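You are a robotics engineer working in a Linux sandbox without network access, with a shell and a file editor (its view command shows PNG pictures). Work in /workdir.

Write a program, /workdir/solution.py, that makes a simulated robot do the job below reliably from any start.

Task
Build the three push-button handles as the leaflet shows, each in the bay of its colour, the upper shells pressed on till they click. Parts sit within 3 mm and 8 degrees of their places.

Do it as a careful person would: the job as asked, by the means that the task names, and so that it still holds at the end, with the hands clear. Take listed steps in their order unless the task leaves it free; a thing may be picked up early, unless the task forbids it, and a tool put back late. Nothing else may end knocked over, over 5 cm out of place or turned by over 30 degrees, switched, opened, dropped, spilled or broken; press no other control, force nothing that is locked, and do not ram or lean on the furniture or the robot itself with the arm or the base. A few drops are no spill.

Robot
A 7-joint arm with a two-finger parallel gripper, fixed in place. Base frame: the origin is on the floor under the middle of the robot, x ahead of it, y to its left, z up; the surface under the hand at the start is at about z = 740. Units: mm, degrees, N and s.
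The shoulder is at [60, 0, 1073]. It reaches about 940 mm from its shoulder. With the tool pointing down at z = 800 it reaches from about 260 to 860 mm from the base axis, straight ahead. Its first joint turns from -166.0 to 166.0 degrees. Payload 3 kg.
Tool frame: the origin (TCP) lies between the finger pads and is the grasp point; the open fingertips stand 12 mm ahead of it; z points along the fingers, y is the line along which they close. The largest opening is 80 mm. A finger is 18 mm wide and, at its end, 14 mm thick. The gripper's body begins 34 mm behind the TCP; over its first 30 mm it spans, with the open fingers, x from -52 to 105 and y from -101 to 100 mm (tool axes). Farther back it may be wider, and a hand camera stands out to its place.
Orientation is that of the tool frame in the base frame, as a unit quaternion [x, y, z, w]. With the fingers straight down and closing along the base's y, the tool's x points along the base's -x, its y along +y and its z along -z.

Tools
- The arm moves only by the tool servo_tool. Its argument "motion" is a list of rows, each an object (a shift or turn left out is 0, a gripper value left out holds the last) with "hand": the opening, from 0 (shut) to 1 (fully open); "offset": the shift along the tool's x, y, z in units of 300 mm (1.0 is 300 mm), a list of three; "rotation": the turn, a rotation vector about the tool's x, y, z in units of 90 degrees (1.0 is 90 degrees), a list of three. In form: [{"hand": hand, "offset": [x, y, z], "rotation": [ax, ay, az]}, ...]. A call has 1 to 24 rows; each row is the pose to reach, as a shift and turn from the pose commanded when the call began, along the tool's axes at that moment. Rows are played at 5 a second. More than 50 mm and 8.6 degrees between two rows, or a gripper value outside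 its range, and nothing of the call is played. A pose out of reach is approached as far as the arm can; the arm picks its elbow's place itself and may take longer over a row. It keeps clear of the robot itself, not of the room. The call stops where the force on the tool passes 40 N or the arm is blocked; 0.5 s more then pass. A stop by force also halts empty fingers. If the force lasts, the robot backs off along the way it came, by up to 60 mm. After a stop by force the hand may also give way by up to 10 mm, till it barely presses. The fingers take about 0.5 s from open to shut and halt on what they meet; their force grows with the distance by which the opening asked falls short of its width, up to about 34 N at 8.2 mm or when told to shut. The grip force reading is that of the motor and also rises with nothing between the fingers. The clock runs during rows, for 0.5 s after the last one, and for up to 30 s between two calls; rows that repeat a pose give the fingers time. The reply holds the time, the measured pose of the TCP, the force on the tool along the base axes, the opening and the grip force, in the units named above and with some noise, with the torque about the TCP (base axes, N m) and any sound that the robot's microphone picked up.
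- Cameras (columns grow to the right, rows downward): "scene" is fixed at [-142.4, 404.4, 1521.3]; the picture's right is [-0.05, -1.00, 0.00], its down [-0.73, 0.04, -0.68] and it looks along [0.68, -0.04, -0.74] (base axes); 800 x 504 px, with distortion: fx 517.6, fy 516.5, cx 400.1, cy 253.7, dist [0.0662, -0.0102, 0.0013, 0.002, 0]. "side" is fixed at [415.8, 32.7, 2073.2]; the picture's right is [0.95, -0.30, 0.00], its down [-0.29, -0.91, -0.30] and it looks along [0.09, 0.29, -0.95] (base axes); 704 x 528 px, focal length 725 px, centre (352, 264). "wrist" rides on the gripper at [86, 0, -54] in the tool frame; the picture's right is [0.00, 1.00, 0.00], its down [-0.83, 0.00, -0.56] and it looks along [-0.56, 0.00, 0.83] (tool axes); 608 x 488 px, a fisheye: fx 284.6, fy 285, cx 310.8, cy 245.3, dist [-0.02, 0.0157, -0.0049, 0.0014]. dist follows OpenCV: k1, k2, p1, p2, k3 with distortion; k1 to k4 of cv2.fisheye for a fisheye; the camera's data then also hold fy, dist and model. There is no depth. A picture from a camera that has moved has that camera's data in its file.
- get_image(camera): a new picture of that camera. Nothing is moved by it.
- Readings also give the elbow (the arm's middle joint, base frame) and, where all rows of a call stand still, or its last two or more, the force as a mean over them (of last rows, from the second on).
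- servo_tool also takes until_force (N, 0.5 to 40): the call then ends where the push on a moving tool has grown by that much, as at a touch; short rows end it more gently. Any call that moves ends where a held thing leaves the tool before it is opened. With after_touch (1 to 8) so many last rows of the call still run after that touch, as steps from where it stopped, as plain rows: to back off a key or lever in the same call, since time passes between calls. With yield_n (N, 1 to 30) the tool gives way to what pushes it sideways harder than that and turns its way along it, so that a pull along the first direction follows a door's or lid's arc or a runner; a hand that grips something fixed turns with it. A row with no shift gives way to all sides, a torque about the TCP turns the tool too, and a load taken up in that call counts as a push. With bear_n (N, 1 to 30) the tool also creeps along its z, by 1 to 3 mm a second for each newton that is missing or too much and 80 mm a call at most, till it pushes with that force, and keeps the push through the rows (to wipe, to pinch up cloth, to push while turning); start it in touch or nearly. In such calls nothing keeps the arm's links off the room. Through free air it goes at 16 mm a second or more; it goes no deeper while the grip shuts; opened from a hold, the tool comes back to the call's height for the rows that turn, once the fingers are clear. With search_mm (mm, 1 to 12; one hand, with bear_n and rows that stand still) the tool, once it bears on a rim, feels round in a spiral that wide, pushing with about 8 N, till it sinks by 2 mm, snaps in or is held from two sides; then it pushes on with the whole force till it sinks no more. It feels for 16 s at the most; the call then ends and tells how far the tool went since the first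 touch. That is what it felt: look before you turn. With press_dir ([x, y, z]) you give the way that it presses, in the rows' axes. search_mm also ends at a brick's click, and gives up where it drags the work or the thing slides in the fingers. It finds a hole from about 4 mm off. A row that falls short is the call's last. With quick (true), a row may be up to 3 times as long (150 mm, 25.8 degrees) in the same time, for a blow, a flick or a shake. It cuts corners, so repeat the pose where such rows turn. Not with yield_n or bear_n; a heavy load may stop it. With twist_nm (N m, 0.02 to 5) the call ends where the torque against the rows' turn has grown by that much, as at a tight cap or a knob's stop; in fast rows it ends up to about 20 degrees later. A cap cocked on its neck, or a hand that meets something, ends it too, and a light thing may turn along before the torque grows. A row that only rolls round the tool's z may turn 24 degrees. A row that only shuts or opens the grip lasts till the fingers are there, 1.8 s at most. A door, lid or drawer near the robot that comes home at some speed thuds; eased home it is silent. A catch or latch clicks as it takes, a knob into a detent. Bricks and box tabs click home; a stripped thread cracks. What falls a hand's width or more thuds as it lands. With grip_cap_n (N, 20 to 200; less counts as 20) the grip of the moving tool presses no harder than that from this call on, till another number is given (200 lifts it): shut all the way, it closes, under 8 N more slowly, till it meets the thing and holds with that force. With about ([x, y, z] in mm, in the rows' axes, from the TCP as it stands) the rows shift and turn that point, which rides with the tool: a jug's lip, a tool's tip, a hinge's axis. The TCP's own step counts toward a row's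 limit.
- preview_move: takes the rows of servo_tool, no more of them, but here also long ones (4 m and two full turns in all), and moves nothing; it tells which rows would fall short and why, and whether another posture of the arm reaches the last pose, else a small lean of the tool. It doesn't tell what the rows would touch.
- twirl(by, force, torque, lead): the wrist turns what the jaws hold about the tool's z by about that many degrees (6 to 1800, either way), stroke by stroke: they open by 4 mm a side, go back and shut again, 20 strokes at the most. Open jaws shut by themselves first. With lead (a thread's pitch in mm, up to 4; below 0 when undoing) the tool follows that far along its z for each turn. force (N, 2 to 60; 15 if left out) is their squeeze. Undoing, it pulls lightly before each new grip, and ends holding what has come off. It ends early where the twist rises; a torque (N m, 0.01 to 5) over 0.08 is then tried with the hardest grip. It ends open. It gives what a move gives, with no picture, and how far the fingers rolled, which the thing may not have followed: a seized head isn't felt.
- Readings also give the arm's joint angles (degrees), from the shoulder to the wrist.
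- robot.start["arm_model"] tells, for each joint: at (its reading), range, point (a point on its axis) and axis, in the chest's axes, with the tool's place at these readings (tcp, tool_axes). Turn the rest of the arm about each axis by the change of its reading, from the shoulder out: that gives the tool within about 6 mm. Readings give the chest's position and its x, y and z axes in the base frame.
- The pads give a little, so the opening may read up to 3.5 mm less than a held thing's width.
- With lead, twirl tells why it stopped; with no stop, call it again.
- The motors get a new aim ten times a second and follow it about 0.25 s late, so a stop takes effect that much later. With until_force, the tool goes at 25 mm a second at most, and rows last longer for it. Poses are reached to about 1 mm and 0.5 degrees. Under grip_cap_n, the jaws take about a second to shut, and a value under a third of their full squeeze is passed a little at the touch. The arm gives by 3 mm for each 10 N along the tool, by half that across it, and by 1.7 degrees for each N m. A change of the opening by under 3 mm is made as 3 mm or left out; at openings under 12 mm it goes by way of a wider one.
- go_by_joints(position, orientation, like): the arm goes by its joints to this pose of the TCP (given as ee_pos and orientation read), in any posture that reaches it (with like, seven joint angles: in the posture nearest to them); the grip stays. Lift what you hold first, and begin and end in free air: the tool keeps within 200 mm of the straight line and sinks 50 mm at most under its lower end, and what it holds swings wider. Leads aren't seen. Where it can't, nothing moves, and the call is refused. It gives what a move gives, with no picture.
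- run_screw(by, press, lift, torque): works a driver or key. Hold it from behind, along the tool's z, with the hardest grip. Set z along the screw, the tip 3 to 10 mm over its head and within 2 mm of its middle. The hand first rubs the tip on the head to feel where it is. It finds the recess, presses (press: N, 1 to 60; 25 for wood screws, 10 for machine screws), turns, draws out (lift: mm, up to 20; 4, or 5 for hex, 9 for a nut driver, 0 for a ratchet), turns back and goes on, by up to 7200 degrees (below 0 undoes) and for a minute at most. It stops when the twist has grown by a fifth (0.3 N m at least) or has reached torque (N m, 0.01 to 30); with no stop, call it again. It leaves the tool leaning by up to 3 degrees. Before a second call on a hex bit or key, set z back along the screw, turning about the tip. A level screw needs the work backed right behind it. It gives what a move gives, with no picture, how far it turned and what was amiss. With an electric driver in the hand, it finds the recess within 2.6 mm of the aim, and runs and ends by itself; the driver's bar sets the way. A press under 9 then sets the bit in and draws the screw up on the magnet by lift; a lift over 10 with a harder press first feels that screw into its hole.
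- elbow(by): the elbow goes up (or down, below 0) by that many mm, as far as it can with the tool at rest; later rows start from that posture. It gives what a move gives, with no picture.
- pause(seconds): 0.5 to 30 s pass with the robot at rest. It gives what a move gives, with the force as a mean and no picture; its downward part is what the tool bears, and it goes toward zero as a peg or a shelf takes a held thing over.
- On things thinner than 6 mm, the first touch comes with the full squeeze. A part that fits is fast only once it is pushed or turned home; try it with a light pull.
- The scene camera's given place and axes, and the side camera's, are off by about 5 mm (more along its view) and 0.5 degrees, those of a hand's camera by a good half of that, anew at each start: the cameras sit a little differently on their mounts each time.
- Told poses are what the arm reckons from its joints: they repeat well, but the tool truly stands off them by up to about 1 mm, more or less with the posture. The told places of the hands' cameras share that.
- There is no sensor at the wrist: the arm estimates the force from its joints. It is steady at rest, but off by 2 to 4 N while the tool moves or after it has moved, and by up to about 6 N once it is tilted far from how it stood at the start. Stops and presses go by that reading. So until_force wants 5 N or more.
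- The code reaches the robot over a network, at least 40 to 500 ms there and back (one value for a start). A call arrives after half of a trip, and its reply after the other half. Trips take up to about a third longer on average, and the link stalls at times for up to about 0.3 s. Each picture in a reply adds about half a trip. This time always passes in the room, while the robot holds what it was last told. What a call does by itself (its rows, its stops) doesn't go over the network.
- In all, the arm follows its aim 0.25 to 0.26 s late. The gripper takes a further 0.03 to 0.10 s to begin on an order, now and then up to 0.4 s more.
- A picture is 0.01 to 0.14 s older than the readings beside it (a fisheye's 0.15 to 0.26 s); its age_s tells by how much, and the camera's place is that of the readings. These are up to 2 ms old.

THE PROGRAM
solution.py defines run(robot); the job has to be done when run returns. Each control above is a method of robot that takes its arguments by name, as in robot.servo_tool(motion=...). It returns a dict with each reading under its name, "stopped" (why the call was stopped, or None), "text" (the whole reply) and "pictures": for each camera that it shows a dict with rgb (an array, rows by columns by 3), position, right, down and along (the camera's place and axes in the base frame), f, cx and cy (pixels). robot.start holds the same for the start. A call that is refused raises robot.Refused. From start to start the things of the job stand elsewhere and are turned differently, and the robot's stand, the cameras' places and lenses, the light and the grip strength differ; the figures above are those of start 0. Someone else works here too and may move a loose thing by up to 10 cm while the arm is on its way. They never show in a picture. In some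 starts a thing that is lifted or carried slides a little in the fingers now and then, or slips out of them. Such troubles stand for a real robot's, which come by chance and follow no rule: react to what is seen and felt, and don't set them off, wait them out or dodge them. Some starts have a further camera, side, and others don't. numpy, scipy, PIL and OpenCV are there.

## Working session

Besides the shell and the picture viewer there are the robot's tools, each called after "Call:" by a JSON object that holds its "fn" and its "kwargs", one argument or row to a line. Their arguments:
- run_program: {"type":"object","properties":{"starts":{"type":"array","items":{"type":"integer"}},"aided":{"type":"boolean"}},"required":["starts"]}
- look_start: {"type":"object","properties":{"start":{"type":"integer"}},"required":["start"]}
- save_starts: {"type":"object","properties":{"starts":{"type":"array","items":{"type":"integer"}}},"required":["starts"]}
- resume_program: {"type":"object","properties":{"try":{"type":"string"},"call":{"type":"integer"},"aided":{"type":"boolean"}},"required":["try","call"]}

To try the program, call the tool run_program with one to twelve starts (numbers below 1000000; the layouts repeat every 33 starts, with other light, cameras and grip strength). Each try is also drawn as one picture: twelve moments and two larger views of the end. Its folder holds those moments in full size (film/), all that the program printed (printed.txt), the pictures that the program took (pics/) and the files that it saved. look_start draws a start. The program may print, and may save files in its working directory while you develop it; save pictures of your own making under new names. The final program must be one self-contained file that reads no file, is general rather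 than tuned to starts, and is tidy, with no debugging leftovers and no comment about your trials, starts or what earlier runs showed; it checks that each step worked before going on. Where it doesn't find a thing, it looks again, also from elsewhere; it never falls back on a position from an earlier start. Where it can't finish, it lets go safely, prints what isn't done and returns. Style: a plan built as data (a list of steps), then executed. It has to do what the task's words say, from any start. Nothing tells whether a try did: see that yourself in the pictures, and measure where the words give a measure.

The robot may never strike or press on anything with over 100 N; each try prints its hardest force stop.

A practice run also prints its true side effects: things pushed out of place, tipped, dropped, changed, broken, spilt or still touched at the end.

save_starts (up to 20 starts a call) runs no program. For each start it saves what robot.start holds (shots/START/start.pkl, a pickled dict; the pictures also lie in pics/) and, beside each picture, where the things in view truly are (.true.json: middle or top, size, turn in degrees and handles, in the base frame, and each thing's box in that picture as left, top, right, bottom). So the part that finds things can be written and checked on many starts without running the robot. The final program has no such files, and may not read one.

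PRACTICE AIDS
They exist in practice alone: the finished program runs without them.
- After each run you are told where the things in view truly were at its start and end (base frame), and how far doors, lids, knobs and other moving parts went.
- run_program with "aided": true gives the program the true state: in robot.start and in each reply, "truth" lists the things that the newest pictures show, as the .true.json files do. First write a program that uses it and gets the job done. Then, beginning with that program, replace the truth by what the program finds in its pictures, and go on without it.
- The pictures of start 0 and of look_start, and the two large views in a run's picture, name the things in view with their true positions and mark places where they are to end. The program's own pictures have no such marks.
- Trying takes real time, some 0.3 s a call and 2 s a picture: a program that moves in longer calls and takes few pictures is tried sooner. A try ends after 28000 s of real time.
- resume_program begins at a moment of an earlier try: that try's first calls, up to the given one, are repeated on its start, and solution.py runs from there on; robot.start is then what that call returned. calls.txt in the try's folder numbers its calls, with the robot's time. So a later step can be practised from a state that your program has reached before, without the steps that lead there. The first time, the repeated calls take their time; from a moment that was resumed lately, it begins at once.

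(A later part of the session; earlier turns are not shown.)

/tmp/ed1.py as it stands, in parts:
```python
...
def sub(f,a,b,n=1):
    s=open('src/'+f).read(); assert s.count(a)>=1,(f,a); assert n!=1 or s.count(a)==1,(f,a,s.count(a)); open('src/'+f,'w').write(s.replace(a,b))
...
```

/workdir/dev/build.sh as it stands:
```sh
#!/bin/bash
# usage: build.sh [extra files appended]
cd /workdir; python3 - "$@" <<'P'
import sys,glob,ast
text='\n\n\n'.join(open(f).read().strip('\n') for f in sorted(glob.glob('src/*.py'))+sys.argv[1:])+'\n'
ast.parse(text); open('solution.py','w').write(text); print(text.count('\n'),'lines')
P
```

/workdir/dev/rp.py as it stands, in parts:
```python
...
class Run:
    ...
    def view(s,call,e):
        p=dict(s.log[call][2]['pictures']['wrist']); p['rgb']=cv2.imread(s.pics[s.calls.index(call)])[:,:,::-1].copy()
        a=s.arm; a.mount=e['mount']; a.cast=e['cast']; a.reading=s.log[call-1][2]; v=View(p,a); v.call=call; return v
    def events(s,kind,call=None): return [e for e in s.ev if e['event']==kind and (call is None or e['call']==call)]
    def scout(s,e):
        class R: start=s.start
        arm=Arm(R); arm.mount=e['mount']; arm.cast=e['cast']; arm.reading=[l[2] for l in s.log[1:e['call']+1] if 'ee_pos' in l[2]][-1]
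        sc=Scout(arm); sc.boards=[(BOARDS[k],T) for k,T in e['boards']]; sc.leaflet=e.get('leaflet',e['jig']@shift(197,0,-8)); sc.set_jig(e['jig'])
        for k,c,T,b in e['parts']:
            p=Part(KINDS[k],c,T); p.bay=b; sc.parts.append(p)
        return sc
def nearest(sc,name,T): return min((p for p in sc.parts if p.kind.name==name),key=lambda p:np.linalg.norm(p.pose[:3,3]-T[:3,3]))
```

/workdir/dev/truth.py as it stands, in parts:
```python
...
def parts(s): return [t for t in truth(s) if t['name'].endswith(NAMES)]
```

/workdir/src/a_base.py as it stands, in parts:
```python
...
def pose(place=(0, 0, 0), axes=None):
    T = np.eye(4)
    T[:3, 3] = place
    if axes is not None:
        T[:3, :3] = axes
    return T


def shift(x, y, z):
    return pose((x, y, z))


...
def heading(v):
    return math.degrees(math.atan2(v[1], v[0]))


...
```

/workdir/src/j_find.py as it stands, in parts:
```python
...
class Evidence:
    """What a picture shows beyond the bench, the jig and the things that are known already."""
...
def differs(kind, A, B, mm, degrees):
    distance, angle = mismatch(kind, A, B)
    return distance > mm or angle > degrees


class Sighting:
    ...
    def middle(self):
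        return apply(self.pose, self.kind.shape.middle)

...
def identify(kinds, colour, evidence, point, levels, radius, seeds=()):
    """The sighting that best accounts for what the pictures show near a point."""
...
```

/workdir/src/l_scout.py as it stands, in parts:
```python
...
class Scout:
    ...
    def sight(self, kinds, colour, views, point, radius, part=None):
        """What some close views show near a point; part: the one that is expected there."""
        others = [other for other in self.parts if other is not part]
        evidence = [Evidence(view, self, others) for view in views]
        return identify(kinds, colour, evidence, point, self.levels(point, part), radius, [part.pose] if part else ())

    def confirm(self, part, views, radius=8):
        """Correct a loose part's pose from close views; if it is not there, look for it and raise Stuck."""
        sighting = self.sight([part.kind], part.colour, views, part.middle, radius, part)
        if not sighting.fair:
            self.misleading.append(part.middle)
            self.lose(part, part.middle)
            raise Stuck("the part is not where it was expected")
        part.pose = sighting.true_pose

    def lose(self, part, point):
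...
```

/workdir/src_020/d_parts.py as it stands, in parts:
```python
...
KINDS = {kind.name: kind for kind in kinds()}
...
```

```bash
cd /workdir; export OMP_NUM_THREADS=1 OPENBLAS_NUM_THREADS=1; python3 - <<'E'
exec(open('/tmp/ed1.py').read())
sub('l_scout.py','''        sighting = self.sight([part.kind], part.colour, views, part.middle, radius, part)
        if not sighting.fair:
''','''        sighting = self.sight([part.kind], part.colour, views, part.middle, radius, part)
        if not sighting.fair or differs(part.kind, sighting.true_pose, part.pose, 6, 25):
            wider = self.sight([part.kind], part.colour, views, part.middle, radius + 20, part)
            if wider.clear and wider.fair and wider.rating > 1.1 * sighting.rating:
                sighting = wider
        if not sighting.fair:
''')
E
cd dev; cat > t64.py <<'E'
from rp import *
import os
def show(o): return '%s r %.0f e %.2f/%.2f yaw %.0f tilt %.0f %s'%(o.middle.round(),o.rating,o.edges,o.latest,heading(o.pose[:3,0]),np.degrees(np.arccos(np.clip(o.pose[2,2],-1,1))),'clear' if o.clear and o.fair else 'fair' if o.fair else 'POOR')
for d in sorted(sum((glob.glob(f'/workdir/runs/{a}_start*') for a in sys.argv[1:]),[])):
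    r=Run(d.split('/')[-1]); lines=open(d+'/trace.txt').read()
    for e in r.events('identify'):
        if not len(e['seeds']): continue
        kind=KINDS[e['kinds'][0]]
        poor='[%d] identify POOR %s %s'%(e['call'],e['colour'],kind.name) in lines
        if not poor and not differs(kind,shift(0,0,-kind.seems)@e['found'][1],e['seeds'][0],6,25): continue
        sc=r.scout(e); sc.parts.remove(nearest(sc,kind.name,e['seeds'][0]))
        E=[Evidence(r.view(k,e),sc,sc.parts) for k in e['views']]
        a=identify([kind],e['colour'],E,e['point'],e['levels'],e['radius'],e['seeds']); t=time.time()
        b=identify([kind],e['colour'],E,e['point'],e['levels'],e['radius']+20,e['seeds'])
        take=b.clear and b.fair and b.rating>1.1*a.rating
        print(d.split('/')[-1],e['call'],kind.name,'|',show(a),'|',show(b) if take else 'same' if not differs(kind,a.pose,b.pose,3,10) else '(%s)'%show(b),'TAKEN' if take else '','%.0fs'%(time.time()-t),flush=True)
E
(timeout 570 python3 t64.py 021 018 > /tmp/a.txt 2>&1 &  timeout 570 python3 t64.py 017 019 > /tmp/b.txt 2>&1; wait); cat /tmp/a.txt /tmp/b.txt | grep -v "| same" | cut -c1-200; cat /tmp/a.txt /tmp/b.txt | wc -l
```

```text
018_start23 159 lower | [533. 228. 762.] r 620 e 0.60/0.54 yaw -171 tilt 105 clear | [532. 224. 747.] r 3510 e 0.85/0.81 yaw -171 tilt 0 clear TAKEN 1s
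021_start1001 626 upper | [ 423. -341.  757.] r -1780 e 0.14/0.15 yaw -92 tilt 90 POOR | ([ 409. -322.  757.] r -1574 e 0.12/0.13 yaw 99 tilt 90 POOR)  1s
021_start1002 615 upper | [490. 100. 766.] r -2155 e 0.06/0.07 yaw 110 tilt 32 POOR | ([474.  85. 766.] r -1304 e 0.08/0.12 yaw -41 tilt 32 POOR)  1s
021_start1003 515 upper | [753.  -6. 766.] r 764 e 0.49/0.41 yaw -155 tilt 91 clear | [760. -12. 749.] r 2469 e 0.87/0.85 yaw 25 tilt 0 clear TAKEN 1s
021_start1004 568 upper | [ 479. -190.  748.] r 2066 e 0.71/0.66 yaw -120 tilt 10 clear | [ 479. -190.  749.] r 2462 e 0.85/0.84 yaw -120 tilt 0 clear TAKEN 1s
021_start1008 95 button | [649. 394. 749.] r -294 e 0.10/0.11 yaw -65 tilt 107 POOR | ([678. 409. 749.] r -44 e 0.09/0.03 yaw -143 tilt 107 POOR)  0s
017_start11 244 lower | [ 401. -403.  757.] r -500 e 0.28/0.52 yaw -86 tilt 88 POOR | ([ 409. -398.  757.] r -409 e 0.17/0.20 yaw -91 tilt 90 POOR)  1s
017_start2 194 lower | [373. 375. 757.] r -605 e 0.15/0.16 yaw -51 tilt 90 POOR | ([373. 380. 758.] r -309 e 0.23/0.27 yaw 118 tilt 90 POOR)  4s
017_start4 416 button | [ 490. -256.  750.] r -316 e 0.10/0.09 yaw 92 tilt 107 POOR | ([ 462. -239.  750.] r -263 e 0.10/0.08 yaw -123 tilt 107 POOR)  0s
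017_start4 600 upper | [ 463. -277.  757.] r -843 e 0.12/0.14 yaw 89 tilt 90 POOR | ([ 468. -283.  757.] r -708 e 0.18/0.31 yaw -81 tilt 90 POOR)  1s
017_start6 599 upper | [ 477. -157.  757.] r -739 e 0.10/0.13 yaw -119 tilt 90 POOR | ([ 475. -154.  757.] r -813 e 0.11/0.14 yaw -109 tilt 90 POOR)  1s
017_start6 1111 upper | [ 483. -146.  756.] r 1011 e 0.41/0.34 yaw 90 tilt 45 fair | [ 484. -140.  749.] r 2626 e 0.79/0.66 yaw 90 tilt 0 clear TAKEN 1s
017_start8 200 lower | [476. 637. 767.] r -1112 e 0.14/0.15 yaw -112 tilt 90 POOR | ([456. 597. 757.] r 1008 e 0.35/0.24 yaw -110 tilt 0 POOR)  4s
017_start8 586 upper | [407. 715. 752.] r 1367 e 0.31/0.35 yaw -172 tilt 61 POOR | [408. 715. 755.] r 2552 e 0.80/0.68 yaw -176 tilt 22 clear TAKEN 1s
019_start19 435 button | [ 707. -108.  749.] r -245 e 0.08/0.07 yaw 86 tilt 107 POOR | ([706. -84. 757.] r -197 e 0.18/0.12 yaw -177 tilt 98 POOR)  1s
019_start29 89 catch | [137. 639. 764.] r -149 e 0.07/0.14 yaw -109 tilt 25 POOR | ([157. 649. 760.] r 34 e 0.47/0.44 yaw -107 tilt 172 fair)  1s
019_start35 137 lower | [566. 647. 749.] r 615 e 0.57/0.45 yaw 121 tilt 98 clear | ([596. 645. 748.] r 469 e 0.22/0.22 yaw 31 tilt 22 POOR)  2s
019_start35 161 lower | [586. 620. 761.] r 505 e 0.24/0.17 yaw 109 tilt 30 POOR | [592. 627. 747.] r 2017 e 0.59/0.49 yaw 125 tilt 0 clear TAKEN 4s
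019_start35 467 lower | [609. 626. 751.] r 1389 e 0.49/0.38 yaw 134 tilt 14 clear | [608. 624. 747.] r 1887 e 0.64/0.74 yaw 135 tilt 0 clear TAKEN 5s
019_start35 613 lower | [610. 621. 747.] r 1299 e 0.40/0.40 yaw -45 tilt 0 fair | [608. 624. 747.] r 1850 e 0.64/0.73 yaw 135 tilt 0 clear TAKEN 7s
019_start35 710 lower | [609. 621. 754.] r 1128 e 0.47/0.44 yaw 134 tilt 8 fair | [611. 623. 747.] r 1820 e 0.65/0.75 yaw 135 tilt 0 clear TAKEN 3s
019_start35 782 lower | [610. 622. 747.] r 1825 e 0.65/0.74 yaw 136 tilt 0 clear | ([612. 625. 749.] r 1325 e 0.52/0.41 yaw 136 tilt 14 clear)  3s
019_start35 953 lower | [612. 625. 751.] r 1393 e 0.53/0.41 yaw 135 tilt 14 clear | [611. 624. 747.] r 1791 e 0.65/0.75 yaw 135 tilt 0 clear TAKEN 3s
019_start35 1001 lower | [613. 622. 747.] r 1752 e 0.65/0.75 yaw 135 tilt 0 clear | ([619. 617. 753.] r 1268 e 0.50/0.35 yaw -46 tilt 14 clear)  2s
019_start35 1136 lower | [611. 624. 747.] r 1926 e 0.66/0.74 yaw 135 tilt 0 clear | ([612. 624. 747.] r 1249 e 0.38/0.27 yaw 141 tilt 16 POOR)  3s
019_start35 1208 lower | [614. 628. 749.] r 1347 e 0.58/0.51 yaw 134 tilt 13 clear | [612. 626. 747.] r 1628 e 0.64/0.76 yaw 134 tilt 0 clear TAKEN 2s
019_start35 1329 lower | [613. 624. 745.] r 1088 e 0.36/0.33 yaw 135 tilt 12 POOR | [612. 625. 747.] r 1834 e 0.67/0.77 yaw 135 tilt 0 clear TAKEN 1s
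019_start35 1398 lower | [614. 625. 751.] r 1302 e 0.50/0.39 yaw 134 tilt 14 clear | [613. 624. 747.] r 1777 e 0.66/0.75 yaw 134 tilt 0 clear TAKEN 2s
019_start35 1444 lower | [614. 625. 747.] r 1644 e 0.68/0.77 yaw 134 tilt 0 clear | ([615. 627. 749.] r 1071 e 0.46/0.32 yaw 139 tilt 14 fair)  2s
019_start35 1665 lower | [613. 625. 747.] r 1820 e 0.66/0.77 yaw 134 tilt 0 clear | ([616. 627. 748.] r 1196 e 0.45/0.36 yaw 130 tilt 14 fair)  2s
019_start35 1779 lower | [613. 628. 747.] r 1789 e 0.59/0.70 yaw 134 tilt 0 clear | ([614. 630. 750.] r 1288 e 0.46/0.30 yaw 138 tilt 14 fair)  2s
019_start35 1872 lower | [614. 627. 751.] r 1313 e 0.50/0.40 yaw 134 tilt 14 clear | [613. 626. 747.] r 1805 e 0.67/0.77 yaw 134 tilt 0 clear TAKEN 2s
019_start35 2091 lower | [614. 626. 747.] r 1635 e 0.67/0.78 yaw 135 tilt 0 clear | ([615. 630. 747.] r 1015 e 0.45/0.30 yaw 138 tilt 13 fair)  2s
019_start35 2135 lower | [620. 626. 747.] r 567 e 0.67/0.75 yaw -46 tilt 180 clear | [613. 626. 747.] r 1688 e 0.65/0.77 yaw 134 tilt 0 clear TAKEN 2s
019_start35 2159 lower | [613. 626. 747.] r 1680 e 0.67/0.76 yaw 134 tilt 0 clear | ([613. 621. 756.] r 684 e 0.52/0.49 yaw 134 tilt 25 clear)  2s
019_start35 2346 lower | [615. 624. 749.] r 773 e 0.38/0.40 yaw -47 tilt 19 POOR | [613. 627. 747.] r 1607 e 0.67/0.77 yaw 133 tilt 0 clear TAKEN 2s
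137
```

```bash
cd /workdir; dev/build.sh dev/trace.py; cat > dev/near.sh <<'E'
#!/bin/bash
# near misses of a batch
cd /workdir/runs
grep -n "STUCK\|\] slide \|REFUSED\|thud\|see_hold .* False\|sink .* \(False\|calls [6-9]\|calls [1-9][0-9]\)\|Traceback\|passed\|blocked" $1_*/trace.txt | sed 's/trace.txt://' | cut -c1-170
E
chmod +x dev/near.sh
```

```text
2468 lines
```

Call:
{"fn": "run_program", "kwargs": {
  "starts": [1010,1011,1012,1013,1014,1015,1016,1017,1018,1019]
}}

```text
start 1010: the program ran to its end; ended at 944 s after 635 calls; force stops 0; side effects: none; picture: runs/022_start1010/film.png
truly, at the start (base frame, mm): red lower shell middle [371.0, 400.0, 747.0], turned 33.0 degrees; metal shaft socket middle [575.0, 285.0, 757.0], turned -47.0 degrees; white catch middle [724.0, 459.0, 748.0], turned 147.0 degrees; black push button middle [745.0, 390.0, 759.0], turned -2.0 degrees; yellow lower shell middle [275.0, 455.0, 754.0], turned -15.0 degrees; metal shaft socket middle [597.0, 560.0, 748.0], turned -81.0 degrees; white catch middle [466.0, 310.0, 749.0], turned -111.0 degrees; black push button middle [403.0, 454.0, 750.0], turned -149.0 degrees; teal lower shell middle [369.0, 656.0, 756.0], turned 152.0 degrees; metal shaft socket middle [700.0, 196.0, 748.0], turned 129.0 degrees; white catch middle [442.0, 361.0, 749.0], turned -53.0 degrees; black push button middle [767.0, 433.0, 750.0], turned 35.0 degrees; red upper shell middle [455.0, 532.0, 758.0], turned -43.0 degrees; yellow upper shell middle [472.0, 693.0, 749.0], turned -135.0 degrees; teal upper shell middle [214.0, 588.0, 758.0], turned 55.0 degrees; shell board middle [311.0, 597.0, 744.0], turned -48.0 degrees
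truly, at the end (base frame, mm): red lower shell middle [464.0, 517.0, 755.0], turned -45.0 degrees; metal shaft socket middle [448.0, 500.0, 763.0], turned -46.0 degrees; white catch middle [512.0, 477.0, 760.0], turned -45.0 degrees; black push button middle [470.0, 523.0, 772.0], turned 13.0 degrees; yellow lower shell middle [508.0, 473.0, 755.0], turned -45.0 degrees; metal shaft socket middle [491.0, 456.0, 763.0], turned -45.0 degrees; white catch middle [556.0, 433.0, 760.0], turned -45.0 degrees; black push button middle [514.0, 480.0, 772.0], turned -169.0 degrees; teal lower shell middle [552.0, 429.0, 755.0], turned -45.0 degrees; metal shaft socket middle [535.0, 412.0, 763.0], turned -45.0 degrees; white catch middle [468.0, 521.0, 760.0], turned -46.0 degrees; black push button middle [558.0, 435.0, 772.0], turned 51.0 degrees; red upper shell middle [462.0, 515.0, 769.0], turned -45.0 degrees; yellow upper shell middle [506.0, 471.0, 769.0], turned -45.0 degrees; teal upper shell middle [550.0, 427.0, 769.0], turned -45.0 degrees; button board middle [665.0, 325.0, 749.0], turned -45.0 degrees
the red handle is done
the yellow handle is done
the teal handle is done

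start 1011: the program ran to its end; ended at 1453 s after 895 calls; force stops 0; side effects: none; picture: runs/022_start1011/film.png
truly, at the start (base frame, mm): red lower shell middle [514.0, 63.0, 752.0], turned 129.0 degrees; metal shaft socket middle [654.0, -74.0, 756.0], turned -170.0 degrees; white catch middle [427.0, -240.0, 749.0], turned 136.0 degrees; black push button middle [745.0, -96.0, 750.0], turned 171.0 degrees; yellow lower shell middle [596.0, 195.0, 756.0], turned -90.0 degrees; metal shaft socket middle [544.0, -421.0, 748.0], turned -49.0 degrees; white catch middle [569.0, -369.0, 758.0], turned 51.0 degrees; black push button middle [610.0, -182.0, 750.0], turned -32.0 degrees; teal lower shell middle [698.0, 238.0, 752.0], turned -97.0 degrees; metal shaft socket middle [525.0, -75.0, 748.0], turned 111.0 degrees; white catch middle [768.0, -41.0, 749.0], turned -40.0 degrees; black push button middle [797.0, -171.0, 750.0], turned -101.0 degrees; red upper shell middle [777.0, 19.0, 749.0], turned 111.0 degrees; yellow upper shell middle [593.0, 29.0, 757.0], turned 31.0 degrees; teal upper shell middle [712.0, 104.0, 758.0], turned -65.0 degrees; shell board middle [650.0, 140.0, 744.0], turned -90.0 degrees
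truly, at the end (base frame, mm): red lower shell middle [644.0, -13.0, 755.0], turned -90.0 degrees; metal shaft socket middle [619.0, -13.0, 763.0], turned -90.0 degrees; white catch middle [650.0, -75.0, 760.0], turned -90.0 degrees; black push button middle [652.0, -13.0, 772.0], turned 168.0 degrees; yellow lower shell middle [644.0, -75.0, 755.0], turned -90.0 degrees; metal shaft socket middle [619.0, -137.0, 763.0], turned -89.0 degrees; white catch middle [650.0, -138.0, 760.0], turned -89.0 degrees; black push button middle [652.0, -137.0, 772.0], turned -30.0 degrees; teal lower shell middle [644.0, -137.0, 755.0], turned -90.0 degrees; metal shaft socket middle [620.0, -75.0, 763.0], turned -90.0 degrees; white catch middle [650.0, -13.0, 760.0], turned -91.0 degrees; black push button middle [653.0, -75.0, 772.0], turned -104.0 degrees; red upper shell middle [640.0, -13.0, 769.0], turned -90.0 degrees; yellow upper shell middle [640.0, -75.0, 769.0], turned -90.0 degrees; teal upper shell middle [640.0, -137.0, 769.0], turned -90.0 degrees; button board middle [652.0, -307.0, 749.0], turned -91.0 degrees
clear the jig: the part slipped out of the fingers
clear the jig: the part slipped out of the fingers
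clear the jig: the part slipped out of the fingers
clear the jig: the part slipped out of the fingers
clear the jig: the part slipped out of the fingers
clear the jig: the part slipped out of the fingers
the red handle is done
the yellow handle is done
the teal handle is done

start 1012: the program ran to its end; ended at 1252 s after 730 calls; force stops 0; side effects: none; picture: runs/022_start1012/film.png
truly, at the start (base frame, mm): red lower shell middle [359.0, 373.0, 747.0], turned 35.0 degrees; metal shaft socket middle [635.0, 378.0, 752.0], turned -176.0 degrees; white catch middle [752.0, 387.0, 749.0], turned 177.0 degrees; black push button middle [808.0, 377.0, 750.0], turned 36.0 degrees; yellow lower shell middle [615.0, 485.0, 747.0], turned -145.0 degrees; metal shaft socket middle [859.0, 320.0, 748.0], turned 110.0 degrees; white catch middle [665.0, 527.0, 749.0], turned 0.0 degrees; black push button middle [463.0, 364.0, 750.0], turned 83.0 degrees; teal lower shell middle [277.0, 622.0, 756.0], turned 140.0 degrees; metal shaft socket middle [504.0, 432.0, 764.0], turned -119.0 degrees; white catch middle [766.0, 330.0, 749.0], turned -117.0 degrees; black push button middle [580.0, 127.0, 758.0], turned -175.0 degrees; red upper shell middle [242.0, 392.0, 749.0], turned -120.0 degrees; yellow upper shell middle [502.0, 577.0, 756.0], turned 161.0 degrees; teal upper shell middle [466.0, 777.0, 749.0], turned -80.0 degrees; shell board middle [387.0, 610.0, 744.0], turned -46.0 degrees
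truly, at the end (base frame, mm): red lower shell middle [500.0, 482.0, 755.0], turned -45.0 degrees; metal shaft socket middle [526.0, 421.0, 763.0], turned -46.0 degrees; white catch middle [548.0, 442.0, 760.0], turned -45.0 degrees; black push button middle [506.0, 487.0, 772.0], turned 50.0 degrees; yellow lower shell middle [543.0, 438.0, 755.0], turned -45.0 degrees; metal shaft socket middle [570.0, 377.0, 763.0], turned -45.0 degrees; white catch middle [504.0, 486.0, 760.0], turned -45.0 degrees; black push button middle [550.0, 444.0, 772.0], turned 101.0 degrees; teal lower shell middle [587.0, 394.0, 755.0], turned -45.0 degrees; metal shaft socket middle [483.0, 465.0, 763.0], turned -45.0 degrees; white catch middle [592.0, 398.0, 760.0], turned -45.0 degrees; black push button middle [593.0, 400.0, 772.0], turned 34.0 degrees; red upper shell middle [497.0, 479.0, 769.0], turned -45.0 degrees; yellow upper shell middle [541.0, 435.0, 769.0], turned -45.0 degrees; teal upper shell middle [585.0, 392.0, 769.0], turned -45.0 degrees; button board middle [608.0, 190.0, 749.0], turned -45.0 degrees
fit the catch in the teal bay: the part is not where it was expected
the red handle is done
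the yellow handle is done
the teal handle is done

start 1013: the program ran to its end; ended at 1211 s after 685 calls; force stops 0; side effects: none; picture: runs/022_start1013/film.png
truly, at the start (base frame, mm): red lower shell middle [475.0, -77.0, 747.0], turned -102.0 degrees; metal shaft socket middle [765.0, -106.0, 748.0], turned 72.0 degrees; white catch middle [519.0, -142.0, 749.0], turned -51.0 degrees; black push button middle [654.0, -79.0, 757.0], turned -16.0 degrees; yellow lower shell middle [530.0, 242.0, 751.0], turned 84.0 degrees; metal shaft socket middle [572.0, -195.0, 748.0], turned 152.0 degrees; white catch middle [772.0, -205.0, 749.0], turned 7.0 degrees; black push button middle [706.0, -397.0, 750.0], turned 83.0 degrees; teal lower shell middle [814.0, 163.0, 747.0], turned 163.0 degrees; metal shaft socket middle [496.0, -345.0, 748.0], turned -116.0 degrees; white catch middle [772.0, -49.0, 749.0], turned -90.0 degrees; black push button middle [669.0, -441.0, 750.0], turned 115.0 degrees; red upper shell middle [692.0, 91.0, 758.0], turned -25.0 degrees; yellow upper shell middle [760.0, 26.0, 752.0], turned -16.0 degrees; teal upper shell middle [634.0, 215.0, 758.0], turned -173.0 degrees; shell board middle [650.0, 140.0, 744.0], turned -90.0 degrees
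truly, at the end (base frame, mm): red lower shell middle [644.0, -13.0, 755.0], turned -90.0 degrees; metal shaft socket middle [619.0, -13.0, 763.0], turned -89.0 degrees; white catch middle [649.0, -13.0, 760.0], turned -90.0 degrees; black push button middle [652.0, -74.0, 772.0], turned 169.0 degrees; yellow lower shell middle [644.0, -74.0, 755.0], turned -90.0 degrees; metal shaft socket middle [620.0, -74.0, 763.0], turned -177.0 degrees; white catch middle [650.0, -137.0, 760.0], turned -90.0 degrees; black push button middle [652.0, -13.0, 772.0], turned -55.0 degrees; teal lower shell middle [644.0, -136.0, 755.0], turned -90.0 degrees; metal shaft socket middle [620.0, -136.0, 763.0], turned -90.0 degrees; white catch middle [650.0, -74.0, 760.0], turned -90.0 degrees; black push button middle [653.0, -136.0, 772.0], turned -156.0 degrees; red upper shell middle [640.0, -13.0, 769.0], turned -90.0 degrees; yellow upper shell middle [640.0, -74.0, 769.0], turned -90.0 degrees; teal upper shell middle [640.0, -136.0, 769.0], turned -90.0 degrees; button board middle [650.0, -290.0, 749.0], turned -90.0 degrees
fit the socket in the red bay: the part slipped out of the fingers
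the red handle is done
the yellow handle is done
the teal handle is done

start 1014: the program ran to its end; ended at 981 s after 670 calls; force stops 0; side effects: none; picture: runs/022_start1014/film.png
truly, at the start (base frame, mm): red lower shell middle [599.0, 55.0, 756.0], turned 11.0 degrees; metal shaft socket middle [769.0, 7.0, 748.0], turned -103.0 degrees; white catch middle [700.0, -439.0, 749.0], turned 159.0 degrees; black push button middle [536.0, -424.0, 750.0], turned 12.0 degrees; yellow lower shell middle [442.0, 141.0, 747.0], turned 85.0 degrees; metal shaft socket middle [741.0, -56.0, 748.0], turned 128.0 degrees; white catch middle [484.0, -245.0, 749.0], turned 176.0 degrees; black push button middle [497.0, -399.0, 749.0], turned 133.0 degrees; teal lower shell middle [472.0, -141.0, 747.0], turned 63.0 degrees; metal shaft socket middle [527.0, -218.0, 748.0], turned -170.0 degrees; white catch middle [695.0, -346.0, 758.0], turned -5.0 degrees; black push button middle [640.0, -110.0, 757.0], turned -53.0 degrees; red upper shell middle [777.0, -118.0, 749.0], turned -106.0 degrees; yellow upper shell middle [460.0, -29.0, 749.0], turned -64.0 degrees; teal upper shell middle [483.0, 64.0, 749.0], turned -39.0 degrees; silver top cap middle [585.0, 315.0, 763.0], turned -90.0 degrees
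truly, at the end (base frame, mm): red lower shell middle [644.0, -13.0, 755.0], turned -90.0 degrees; metal shaft socket middle [620.0, -137.0, 763.0], turned -91.0 degrees; white catch middle [650.0, -136.0, 760.0], turned -90.0 degrees; black push button middle [653.0, -137.0, 772.0], turned 89.0 degrees; yellow lower shell middle [644.0, -75.0, 755.0], turned -90.0 degrees; metal shaft socket middle [621.0, -75.0, 763.0], turned -90.0 degrees; white catch middle [650.0, -74.0, 760.0], turned -90.0 degrees; black push button middle [653.0, -75.0, 772.0], turned 79.0 degrees; teal lower shell middle [644.0, -137.0, 755.0], turned -90.0 degrees; metal shaft socket middle [620.0, -13.0, 763.0], turned 91.0 degrees; white catch middle [650.0, -13.0, 760.0], turned -89.0 degrees; black push button middle [652.0, -13.0, 772.0], turned -143.0 degrees; red upper shell middle [640.0, -13.0, 769.0], turned -90.0 degrees; yellow upper shell middle [640.0, -75.0, 769.0], turned -90.0 degrees; teal upper shell middle [640.0, -137.0, 769.0], turned -90.0 degrees; button board middle [650.0, -290.0, 749.0], turned -90.0 degrees
fit the socket in the red bay: the part slipped out of the fingers
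the red handle is done
the yellow handle is done
the teal handle is done

start 1015: the program ran to its end; ended at 1216 s after 803 calls; force stops 0; side effects: none; picture: runs/022_start1015/film.png
truly, at the start (base frame, mm): red lower shell middle [852.0, 141.0, 747.0], turned 74.0 degrees; metal shaft socket middle [628.0, -287.0, 757.0], turned -174.0 degrees; white catch middle [641.0, -104.0, 757.0], turned -75.0 degrees; black push button middle [449.0, -375.0, 750.0], turned 77.0 degrees; yellow lower shell middle [596.0, 194.0, 747.0], turned 89.0 degrees; metal shaft socket middle [641.0, -203.0, 756.0], turned 31.0 degrees; white catch middle [518.0, -183.0, 749.0], turned 172.0 degrees; black push button middle [528.0, 0.0, 750.0], turned 157.0 degrees; teal lower shell middle [748.0, -140.0, 747.0], turned 67.0 degrees; metal shaft socket middle [594.0, -226.0, 755.0], turned -6.0 degrees; white catch middle [543.0, -480.0, 749.0], turned 94.0 degrees; black push button middle [705.0, -487.0, 750.0], turned 8.0 degrees; red upper shell middle [671.0, 23.0, 758.0], turned 69.0 degrees; yellow upper shell middle [534.0, 109.0, 757.0], turned 61.0 degrees; teal upper shell middle [573.0, -72.0, 753.0], turned 5.0 degrees; shell board middle [650.0, 90.0, 744.0], turned -90.0 degrees
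truly, at the end (base frame, mm): red lower shell middle [644.0, -63.0, 755.0], turned -90.0 degrees; metal shaft socket middle [621.0, -63.0, 763.0], turned -90.0 degrees; white catch middle [650.0, -125.0, 760.0], turned -90.0 degrees; black push button middle [652.0, -125.0, 772.0], turned 101.0 degrees; yellow lower shell middle [644.0, -125.0, 755.0], turned -90.0 degrees; metal shaft socket middle [621.0, -187.0, 763.0], turned -90.0 degrees; white catch middle [650.0, -63.0, 760.0], turned -91.0 degrees; black push button middle [652.0, -62.0, 772.0], turned -25.0 degrees; teal lower shell middle [644.0, -187.0, 755.0], turned -90.0 degrees; metal shaft socket middle [620.0, -125.0, 763.0], turned -88.0 degrees; white catch middle [649.0, -187.0, 760.0], turned -90.0 degrees; black push button middle [652.0, -188.0, 772.0], turned 91.0 degrees; red upper shell middle [640.0, -63.0, 769.0], turned -90.0 degrees; yellow upper shell middle [640.0, -125.0, 769.0], turned -90.0 degrees; teal upper shell middle [640.0, -187.0, 769.0], turned -90.0 degrees; button board middle [604.0, -338.0, 749.0], turned -95.0 degrees
fit the lower in the red bay: no free way for the hand
the red handle is done
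the yellow handle is done
the teal handle is done

start 1016: the program ran to its end; ended at 1100 s after 706 calls; force stops 0; side effects: none; picture: runs/022_start1016/film.png
truly, at the start (base frame, mm): red lower shell middle [374.0, 566.0, 756.0], turned -24.0 degrees; metal shaft socket middle [812.0, 230.0, 755.0], turned 58.0 degrees; white catch middle [892.0, 246.0, 749.0], turned 176.0 degrees; black push button middle [524.0, 307.0, 749.0], turned 134.0 degrees; yellow lower shell middle [653.0, 476.0, 747.0], turned 158.0 degrees; metal shaft socket middle [798.0, 364.0, 753.0], turned 4.0 degrees; white catch middle [664.0, 157.0, 748.0], turned 63.0 degrees; black push button middle [472.0, 286.0, 750.0], turned -156.0 degrees; teal lower shell middle [534.0, 249.0, 747.0], turned -15.0 degrees; metal shaft socket middle [661.0, 390.0, 760.0], turned -50.0 degrees; white catch middle [692.0, 424.0, 749.0], turned 133.0 degrees; black push button middle [685.0, 107.0, 750.0], turned 168.0 degrees; red upper shell middle [465.0, 383.0, 751.0], turned 80.0 degrees; yellow upper shell middle [535.0, 629.0, 758.0], turned 85.0 degrees; teal upper shell middle [506.0, 738.0, 752.0], turned -54.0 degrees; shell board middle [460.0, 592.0, 744.0], turned -39.0 degrees
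truly, at the end (base frame, mm): red lower shell middle [535.0, 446.0, 755.0], turned -45.0 degrees; metal shaft socket middle [606.0, 341.0, 763.0], turned -46.0 degrees; white catch middle [626.0, 362.0, 760.0], turned -45.0 degrees; black push button middle [541.0, 453.0, 772.0], turned -169.0 degrees; yellow lower shell middle [579.0, 402.0, 755.0], turned -45.0 degrees; metal shaft socket middle [562.0, 385.0, 763.0], turned -44.0 degrees; white catch middle [539.0, 451.0, 760.0], turned -45.0 degrees; black push button middle [586.0, 408.0, 772.0], turned -147.0 degrees; teal lower shell middle [623.0, 358.0, 755.0], turned -45.0 degrees; metal shaft socket middle [518.0, 430.0, 763.0], turned -45.0 degrees; white catch middle [583.0, 406.0, 760.0], turned -45.0 degrees; black push button middle [628.0, 364.0, 772.0], turned -172.0 degrees; red upper shell middle [532.0, 444.0, 769.0], turned -45.0 degrees; yellow upper shell middle [577.0, 400.0, 769.0], turned -45.0 degrees; teal upper shell middle [620.0, 356.0, 769.0], turned -45.0 degrees; button board middle [735.0, 262.0, 749.0], turned -44.0 degrees
put on and press the red upper shell: the part is not where it was expected
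the red handle is done
the yellow handle is done
the teal handle is done

start 1017: the program ran to its end; ended at 937 s after 611 calls; force stops 0; side effects: none; picture: runs/022_start1017/film.png
truly, at the start (base frame, mm): red lower shell middle [838.0, 159.0, 747.0], turned 150.0 degrees; metal shaft socket middle [711.0, 25.0, 757.0], turned -80.0 degrees; white catch middle [537.0, -250.0, 758.0], turned -161.0 degrees; black push button middle [556.0, -435.0, 750.0], turned 81.0 degrees; yellow lower shell middle [449.0, 49.0, 747.0], turned -137.0 degrees; metal shaft socket middle [795.0, -137.0, 748.0], turned 143.0 degrees; white catch middle [664.0, -335.0, 758.0], turned -177.0 degrees; black push button middle [627.0, -26.0, 758.0], turned -101.0 degrees; teal lower shell middle [530.0, -72.0, 747.0], turned -170.0 degrees; metal shaft socket middle [486.0, -167.0, 748.0], turned 50.0 degrees; white catch middle [504.0, -450.0, 749.0], turned 140.0 degrees; black push button middle [656.0, -398.0, 759.0], turned 158.0 degrees; red upper shell middle [708.0, 90.0, 758.0], turned -90.0 degrees; yellow upper shell middle [721.0, -51.0, 753.0], turned 34.0 degrees; teal upper shell middle [738.0, -176.0, 749.0], turned 14.0 degrees; button board middle [640.0, -326.0, 749.0], turned -91.0 degrees
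truly, at the end (base frame, mm): red lower shell middle [644.0, -63.0, 755.0], turned -90.0 degrees; metal shaft socket middle [620.0, -126.0, 763.0], turned -91.0 degrees; white catch middle [649.0, -63.0, 760.0], turned -91.0 degrees; black push button middle [652.0, -188.0, 772.0], turned 79.0 degrees; yellow lower shell middle [644.0, -125.0, 755.0], turned -90.0 degrees; metal shaft socket middle [620.0, -187.0, 763.0], turned -89.0 degrees; white catch middle [649.0, -126.0, 760.0], turned -90.0 degrees; black push button middle [652.0, -126.0, 772.0], turned -95.0 degrees; teal lower shell middle [644.0, -187.0, 755.0], turned -90.0 degrees; metal shaft socket middle [620.0, -64.0, 763.0], turned -90.0 degrees; white catch middle [650.0, -188.0, 760.0], turned -90.0 degrees; black push button middle [652.0, -63.0, 772.0], turned 160.0 degrees; red upper shell middle [640.0, -63.0, 769.0], turned -90.0 degrees; yellow upper shell middle [640.0, -125.0, 769.0], turned -90.0 degrees; teal upper shell middle [640.0, -187.0, 769.0], turned -90.0 degrees; button board middle [640.0, -326.0, 749.0], turned -91.0 degrees
the red handle is done
the yellow handle is done
the teal handle is done

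start 1018: the program ran to its end; ended at 955 s after 586 calls; force stops 0; side effects: none; picture: runs/022_start1018/film.png
truly, at the start (base frame, mm): red lower shell middle [769.0, -6.0, 747.0], turned 62.0 degrees; metal shaft socket middle [718.0, -172.0, 748.0], turned 56.0 degrees; white catch middle [540.0, -56.0, 749.0], turned 98.0 degrees; black push button middle [540.0, -412.0, 750.0], turned 66.0 degrees; yellow lower shell middle [673.0, 224.0, 756.0], turned -41.0 degrees; metal shaft socket middle [509.0, -128.0, 748.0], turned 144.0 degrees; white catch middle [801.0, -161.0, 749.0], turned -96.0 degrees; black push button middle [731.0, -395.0, 750.0], turned -81.0 degrees; teal lower shell middle [503.0, 23.0, 747.0], turned -104.0 degrees; metal shaft socket middle [513.0, -198.0, 752.0], turned -149.0 degrees; white catch middle [601.0, -387.0, 751.0], turned -175.0 degrees; black push button middle [536.0, -272.0, 759.0], turned -112.0 degrees; red upper shell middle [753.0, 116.0, 758.0], turned -71.0 degrees; yellow upper shell middle [392.0, 12.0, 749.0], turned 70.0 degrees; teal upper shell middle [417.0, 162.0, 749.0], turned -83.0 degrees; button board middle [629.0, -281.0, 749.0], turned -86.0 degrees
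truly, at the end (base frame, mm): red lower shell middle [644.0, -13.0, 755.0], turned -90.0 degrees; metal shaft socket middle [619.0, -14.0, 763.0], turned -5.0 degrees; white catch middle [649.0, -14.0, 760.0], turned -90.0 degrees; black push button middle [652.0, -138.0, 772.0], turned 130.0 degrees; yellow lower shell middle [644.0, -75.0, 755.0], turned -90.0 degrees; metal shaft socket middle [619.0, -75.0, 763.0], turned -90.0 degrees; white catch middle [650.0, -76.0, 760.0], turned -90.0 degrees; black push button middle [652.0, -76.0, 772.0], turned -32.0 degrees; teal lower shell middle [644.0, -137.0, 755.0], turned -90.0 degrees; metal shaft socket middle [619.0, -138.0, 763.0], turned -90.0 degrees; white catch middle [649.0, -137.0, 760.0], turned -90.0 degrees; black push button middle [652.0, -14.0, 772.0], turned 87.0 degrees; red upper shell middle [640.0, -13.0, 769.0], turned -90.0 degrees; yellow upper shell middle [640.0, -75.0, 769.0], turned -90.0 degrees; teal upper shell middle [640.0, -137.0, 769.0], turned -90.0 degrees; button board middle [629.0, -281.0, 749.0], turned -86.0 degrees
the red handle is done
the yellow handle is done
the teal handle is done

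start 1019: the program ran to its end; ended at 847 s after 611 calls; force stops 0; side effects: none; picture: runs/022_start1019/film.png
truly, at the start (base frame, mm): red lower shell middle [8.0, 559.0, 756.0], turned 132.0 degrees; metal shaft socket middle [136.0, 554.0, 748.0], turned 20.0 degrees; white catch middle [271.0, 798.0, 749.0], turned -33.0 degrees; black push button middle [450.0, 741.0, 750.0], turned 122.0 degrees; yellow lower shell middle [-131.0, 582.0, 756.0], turned -112.0 degrees; metal shaft socket middle [342.0, 755.0, 757.0], turned 94.0 degrees; white catch middle [285.0, 618.0, 758.0], turned 45.0 degrees; black push button middle [374.0, 660.0, 759.0], turned 103.0 degrees; teal lower shell middle [190.0, 751.0, 747.0], turned -155.0 degrees; metal shaft socket middle [451.0, 564.0, 748.0], turned -174.0 degrees; white catch middle [133.0, 632.0, 757.0], turned 167.0 degrees; black push button middle [253.0, 515.0, 750.0], turned -8.0 degrees; red upper shell middle [68.0, 723.0, 753.0], turned 32.0 degrees; yellow upper shell middle [-52.0, 685.0, 758.0], turned 10.0 degrees; teal upper shell middle [-138.0, 732.0, 756.0], turned -125.0 degrees; shell board middle [-96.0, 618.0, 744.0], turned 10.0 degrees
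truly, at the end (base frame, mm): red lower shell middle [63.0, 644.0, 755.0], turned 0.0 degrees; metal shaft socket middle [63.0, 620.0, 763.0], turned 0.0 degrees; white catch middle [187.0, 650.0, 760.0], turned 0.0 degrees; black push button middle [188.0, 653.0, 772.0], turned 169.0 degrees; yellow lower shell middle [125.0, 644.0, 755.0], turned 0.0 degrees; metal shaft socket middle [125.0, 619.0, 763.0], turned 1.0 degrees; white catch middle [125.0, 649.0, 760.0], turned 0.0 degrees; black push button middle [125.0, 652.0, 772.0], turned 98.0 degrees; teal lower shell middle [188.0, 644.0, 755.0], turned 0.0 degrees; metal shaft socket middle [187.0, 620.0, 763.0], turned 2.0 degrees; white catch middle [63.0, 650.0, 760.0], turned -1.0 degrees; black push button middle [63.0, 653.0, 772.0], turned 172.0 degrees; red upper shell middle [63.0, 640.0, 769.0], turned 0.0 degrees; yellow upper shell middle [125.0, 640.0, 769.0], turned 0.0 degrees; teal upper shell middle [188.0, 640.0, 769.0], turned 0.0 degrees; button board middle [340.0, 650.0, 749.0], turned 0.0 degrees
the red handle is done
the yellow handle is done
the teal handle is done
```

```bash
cd /workdir; dev/near.sh 022; awk '/===== clear the jig/,/fit the lower in the red/' runs/022_start1011/trace.txt | grep -v "identify.*None\|identify.*red\|identify.*teal\|identify.*lower" | cut -c1-180 | head -80
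```

```text
022_start1011/32:[108] STUCK the part slipped out of the fingers
022_start1011/42:[134] STUCK the part slipped out of the fingers
022_start1011/68:[214] STUCK the part slipped out of the fingers
022_start1011/78:[240] STUCK the part slipped out of the fingers
022_start1011/88:[266] STUCK the part slipped out of the fingers
022_start1011/114:[346] STUCK the part slipped out of the fingers
022_start1011/161:[473] slide lower behind True lean 0 by [75.  0.  0.] went [69.43  1.4  -4.21] (3.0s)
022_start1012/159:[426] STUCK the part is not where it was expected
022_start1012/233:[598] sink upper False off [1.05 1.14 3.54] calls 11 (0.0s)
022_start1013/75:[230] STUCK the part slipped out of the fingers
022_start1014/86:[236] STUCK the part slipped out of the fingers
022_start1015/72:[201] slide upper behind True lean 0 by [-37.5  -64.95   0.  ] went [-19.08 -61.99  -0.41] (3.3s)
022_start1015/78:[217] STUCK no free way for the hand
022_start1016/205:[561] STUCK the part is not where it was expected
022_start1019/217:[578] sink upper True off [-2.16 -1.05  1.84] calls 6 (0.0s)
[82] ===== clear the jig t=154
[82] choose_grasp upper direct False firm True w 34 open 44 lean 0 roll -0 yaw 127 tip [-0.    0.   -0.25] (0.2s)
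[89] identify CLEAR yellow upper mid [588.9  25.  757.1] r 2166 e 0.74/0.67 p 0.83  yaw 126.7 tilt 0.0 views [85, 89] (0.4s)
[89] choose_grasp upper direct False firm True w 34 open 44 lean 0 roll -0 yaw 127 tip [-0.    0.   -0.25] (0.2s)
[94]     servo_tool stop: stopped in row 3: the held thing left the tool [] z 51.6 F [1.3, 0.5, 0.9] gap 0.0
[94] let_go upper at [-51.3  100.25  39.02] yaw 127.0 tilt 0.1 F [1.3, 0.5, 0.9] (0.0s)
[108] identify CLEAR yellow upper mid [588.3  24.7 756.5] r 2407 e 0.73/0.65 p 0.81  yaw 127.2 tilt 0.0 views [105, 99, 102, 108] (1.4s)
[108] search known 15 missing [] (1.6s)
[108] lose upper at [588.2  25.3 750. ] (2.1s)
[108] STUCK the part slipped out of the fingers
[108] ===== clear the jig t=189
[108] choose_grasp upper direct False firm True w 34 open 44 lean 0 roll 0 yaw 127 tip [-0.    0.   -0.25] (0.2s)
[115] identify CLEAR yellow upper mid [588.5  24.5 757. ] r 2188 e 0.69/0.63 p 0.83  yaw 127.2 tilt 0.0 views [111, 115] (0.7s)
[115] choose_grasp upper direct False firm True w 34 open 44 lean 0 roll 0 yaw 127 tip [-0.    0.   -1.25] (0.3s)
[120]     servo_tool stop: stopped in row 3: the held thing left the tool [] z 49.8 F [-0.9, -0.6, -0.5] gap 0.0
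[120] let_go upper at [-50.98  98.99  38.54] yaw 127.2 tilt 0.3 F [-0.9, -0.6, -0.5] (0.0s)
[134] identify CLEAR yellow upper mid [588.4  24.6 756.5] r 2383 e 0.74/0.66 p 0.79  yaw 127.3 tilt 0.0 views [131, 125, 128, 134] (0.9s)
[134] search known 15 missing [] (1.1s)
[134] lose upper at [588.3  24.4 750. ] (1.7s)
[134] STUCK the part slipped out of the fingers
[188] identify CLEAR yellow upper mid [588.3  24.3 757.2] r 1861 e 0.76/0.57 p 0.84  yaw 127.1 tilt 0.0 views [161, 158, 164, 155] (0.9s)
[188] search known 15 missing [] (31.2s)
[188] ===== clear the jig t=297
[188] choose_grasp upper direct False firm True w 34 open 44 lean 0 roll -0 yaw 127 tip [-0.    0.   -1.25] (0.2s)
[195] identify CLEAR yellow upper mid [588.5  24.5 757. ] r 2160 e 0.71/0.65 p 0.83  yaw 127.3 tilt 0.0 views [191, 195] (0.8s)
[195] choose_grasp upper direct False firm True w 34 open 44 lean 0 roll -0 yaw 127 tip [-0.    0.   -0.25] (0.4s)
[200]     servo_tool stop: stopped in row 4: the held thing left the tool [] z 50.3 F [-0.5, 0.0, -0.7] gap 0.0
[200] let_go upper at [-51.82  99.4   37.9 ] yaw 127.7 tilt 0.1 F [-0.5, 0.0, -0.7] (0.0s)
[214] identify CLEAR yellow upper mid [588.4  24.7 756.6] r 2431 e 0.76/0.68 p 0.80  yaw 127.3 tilt 0.0 views [214, 211, 205, 208] (1.3s)
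[214] search known 15 missing [] (1.6s)
[214] lose upper at [587.8  24.3 750. ] (2.3s)
[214] STUCK the part slipped out of the fingers
[214] ===== clear the jig t=364
[214] choose_grasp upper direct False firm True w 34 open 44 lean 0 roll 0 yaw 127 tip [-0.    0.   -0.25] (0.3s)
[221] identify CLEAR yellow upper mid [588.5  24.6 757.1] r 2161 e 0.71/0.66 p 0.83  yaw 127.3 tilt 0.0 views [217, 221] (0.7s)
[221] choose_grasp upper direct False firm True w 34 open 44 lean 0 roll -0 yaw 127 tip [-0.    0.   -0.25] (0.4s)
[226]     servo_tool stop: stopped in row 4: the held thing left the tool [] z 51.2 F [0.0, -0.9, -0.7] gap 0.0
[226] let_go upper at [-50.79  99.56  38.99] yaw 127.7 tilt 0.0 F [0.0, -0.9, -0.7] (0.0s)
[240] identify CLEAR yellow upper mid [588.4  24.7 760.5] r 2359 e 0.81/0.72 p 0.81  yaw 127.2 tilt 6.9 views [237, 231, 234, 240] (1.3s)
[240] search known 15 missing [] (1.6s)
[240] lose upper at [588.5  24.9 750. ] (2.3s)
[240] STUCK the part slipped out of the fingers
[240] ===== clear the jig t=403
[240] choose_grasp upper direct False firm True w 34 open 44 lean 7 roll 4 yaw 127 tip [-0.    0.   -1.25] (0.5s)
[247] identify CLEAR yellow upper mid [588.6  24.6 761.3] r 1966 e 0.81/0.78 p 0.77  yaw 127.1 tilt 7.1 views [243, 247] (0.7s)
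[247] choose_grasp upper direct False firm True w 34 open 44 lean 7 roll 4 yaw 127 tip [-0.    0.   -1.25] (0.5s)
[252]     servo_tool stop: stopped in row 4: the held thing left the tool [] z 54.4 F [-1.6, -0.7, 0.3] gap 0.0
[252] let_go upper at [-51.26 100.05  43.74] yaw 127.2 tilt 7.0 F [-1.6, -0.7, 0.3] (0.0s)
[266] identify CLEAR yellow upper mid [588.7  24.  765. ] r 2365 e 0.82/0.77 p 0.80  yaw 127.3 tilt 13.8 views [257, 260, 266, 263] (1.2s)
[266] search known 15 missing [] (1.6s)
[266] lose upper at [588.1  24.1 750. ] (2.2s)
[266] STUCK the part slipped out of the fingers
[320] identify CLEAR yellow upper mid [588.8  23.5 765.1] r 1681 e 0.80/0.59 p 0.79  yaw 127.2 tilt 13.4 views [293, 290, 296, 287] (0.6s)
[320] search known 15 missing [] (24.7s)
[320] ===== clear the jig t=514
[320] choose_grasp upper direct False firm True w 34 open 44 lean 13 roll 8 yaw 127 tip [-0.    0.   -1.25] (0.3s)
[327] identify CLEAR yellow upper mid [588.8  23.7 765.6] r 1797 e 0.78/0.75 p 0.71  yaw 127.2 tilt 14.2 views [323, 327] (0.4s)
[327] choose_grasp upper direct False firm True w 34 open 44 lean 14 roll 8 yaw 127 tip [-0.    0.   -1.25] (0.3s)
[332]     servo_tool stop: stopped in row 3: the held thing left the tool [] z 59.2 F [-0.1, 0.9, 0.3] gap 0.0
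[332] let_go upper at [-50.91  99.92  47.96] yaw 127.4 tilt 14.3 F [-0.1, 0.9, 0.3] (0.0s)
[346] identify CLEAR yellow upper mid [564.    3.7 761.1] r 1505 e 0.84/0.83 p 0.75  yaw 179.5 tilt 19.8 views [337, 340] (0.3s)
[346] search known 15 missing [] (0.5s)
[346] lose upper at [588.5  22.2 750. ] (1.0s)
[346] STUCK the part slipped out of the fingers
[346] ===== clear the jig t=574
[346] choose_grasp upper direct False firm True w 34 open 44 lean 20 roll 20 yaw 180 tip [ 6.   -0.   -1.25] (0.1s)
[353] identify CLEAR yellow upper mid [563.8   4.2 762. ] r 1756 e 0.86/0.85 p 0.69  yaw 179.4 tilt 19.9 views [349, 353] (0.4s)
[353] choose_grasp upper direct False firm True w 34 open 44 lean 20 roll 20 yaw 179 tip [-0.    0.   -1.25] (0.2s)
[358] take gap 33.1 (0.1s)
[362] let_go upper at [-200.04 -285.06   -5.73] yaw 180.0 tilt 0.0 F [-0.1, 0.1, 2.4] (0.0s)
[363] choose_grasp socket direct False firm True w 12 open 22 lean 4 roll -0 yaw -80 tip [ 1.74  0.   -4.46] (0.1s)
[370] choose_grasp socket direct False firm True w 12 open 22 lean 4 roll -0 yaw -80 tip [ 1.74  0.   -4.46] (0.1s)
[375] take gap 11.2 (0.0s)
[378]     servo_tool stop: stopped in row 7: touch [] z 7.6 F [-0.6, -0.6, 1.1] gap 11.2
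[379] let_go socket at [-140.1   -90.16    0.07] yaw -90.1 tilt 5.2 F [-0.2, -0.8, 0.5] (0.0s)
[380] choose_grasp button direct False firm True w 14 open 24 lean 0 roll 0 yaw -94 tip [ 0.   0.  12.5] (0.5s)
[387] choose_grasp button direct False firm True w 14 open 24 lean 0 roll -0 yaw -91 tip [ 0.   0.  12.5] (0.5s)
[392] take gap 12.7 (0.0s)
[395]     servo_tool stop: stopped in row 7: touch [] z 16.7 F [-1.0, -1.0, 1.8] gap 12.7
[396] let_go button at [-155.03 -209.98   -8.1 ] yaw 90.4 tilt 0.2 F [-0.8, -0.5, 1.8] (0.0s)
```

```bash
cd /workdir; awk '/fit the socket in the red/,/fit the socket in the yellow/' runs/022_start1014/trace.txt | cut -c1-180
```

```text
[209] ===== fit the socket in the red bay t=329
[209] choose_grasp socket direct True firm True w 12 open 22 lean 6 roll -0 yaw -81 tip [1. 0. 3.] (0.2s)
[216] identify CLEAR None socket mid [ 526.1 -217.   746.7] r 690 e 0.66/0.54 p 0.77  yaw -80.3 tilt 5.9 views [212, 216] (0.3s)
[216] choose_grasp socket direct True firm True w 12 open 22 lean 6 roll 0 yaw -80 tip [1. 0. 3.] (0.2s)
[221] take gap 10.8 (0.1s)
[222]     go_by_joints stop: the held thing left the tool [] z 51.8 F [4.2, 8.4, 0.2] gap 0.0
[222] let_go socket at [-70.15 -72.5   36.18] yaw -51.4 tilt 4.2 F [4.2, 8.4, 0.2] (0.0s)
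[236] identify CLEAR None socket mid [ 571.1 -145.7  751.4] r 258 e 0.52/0.45 p 0.32  yaw 155.4 tilt 23.3 views [230, 227, 236] (2.4s)
[236] search known 15 missing [] (2.7s)
[236] lose socket at [ 570.2 -148.6  750. ] (3.3s)
[236] STUCK the part slipped out of the fingers
[236] ===== fit the socket in the red bay t=365
[236] choose_grasp socket direct True firm True w 12 open 22 lean 23 roll 0 yaw 155 tip [1. 0. 1.] (0.3s)
[245] identify CLEAR None socket mid [ 571.2 -145.8  750.9] r 346 e 0.63/0.57 p 0.36  yaw 156.3 tilt 22.7 views [239, 245] (0.5s)
[245] choose_grasp socket direct True firm True w 12 open 22 lean 23 roll 0 yaw 156 tip [1. 0. 1.] (0.3s)
[250] take gap 10.8 (0.1s)
[255] see_hold socket True moved [0.3  0.5  0.66] rot [-0.03  0.45  0.2 ] agree 0.55 gap 10.8 (0.0s)
[255] register [-0.2  -0.4   0.07] yaw 0.04 (0.1s)
[258]     servo_tool stop: stopped in row 8: touch [] z 31.0 F [2.1, -1.0, 1.1] gap 10.8
[258] sink socket True off [ 0.38 -0.66  2.16] calls 2 (0.0s)
[259] let_go socket at [-20.7   61.22  17.03] yaw 0.3 tilt 0.2 F [1.9, -1.0, 0.6] (0.0s)
[265] measure socket red off [ 0.13  0.45 -0.2 ] yaw 0.1 tilt 3.6 agree [0.69] (0.1s)
[265] ===== fit the socket in the yellow bay t=407
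```

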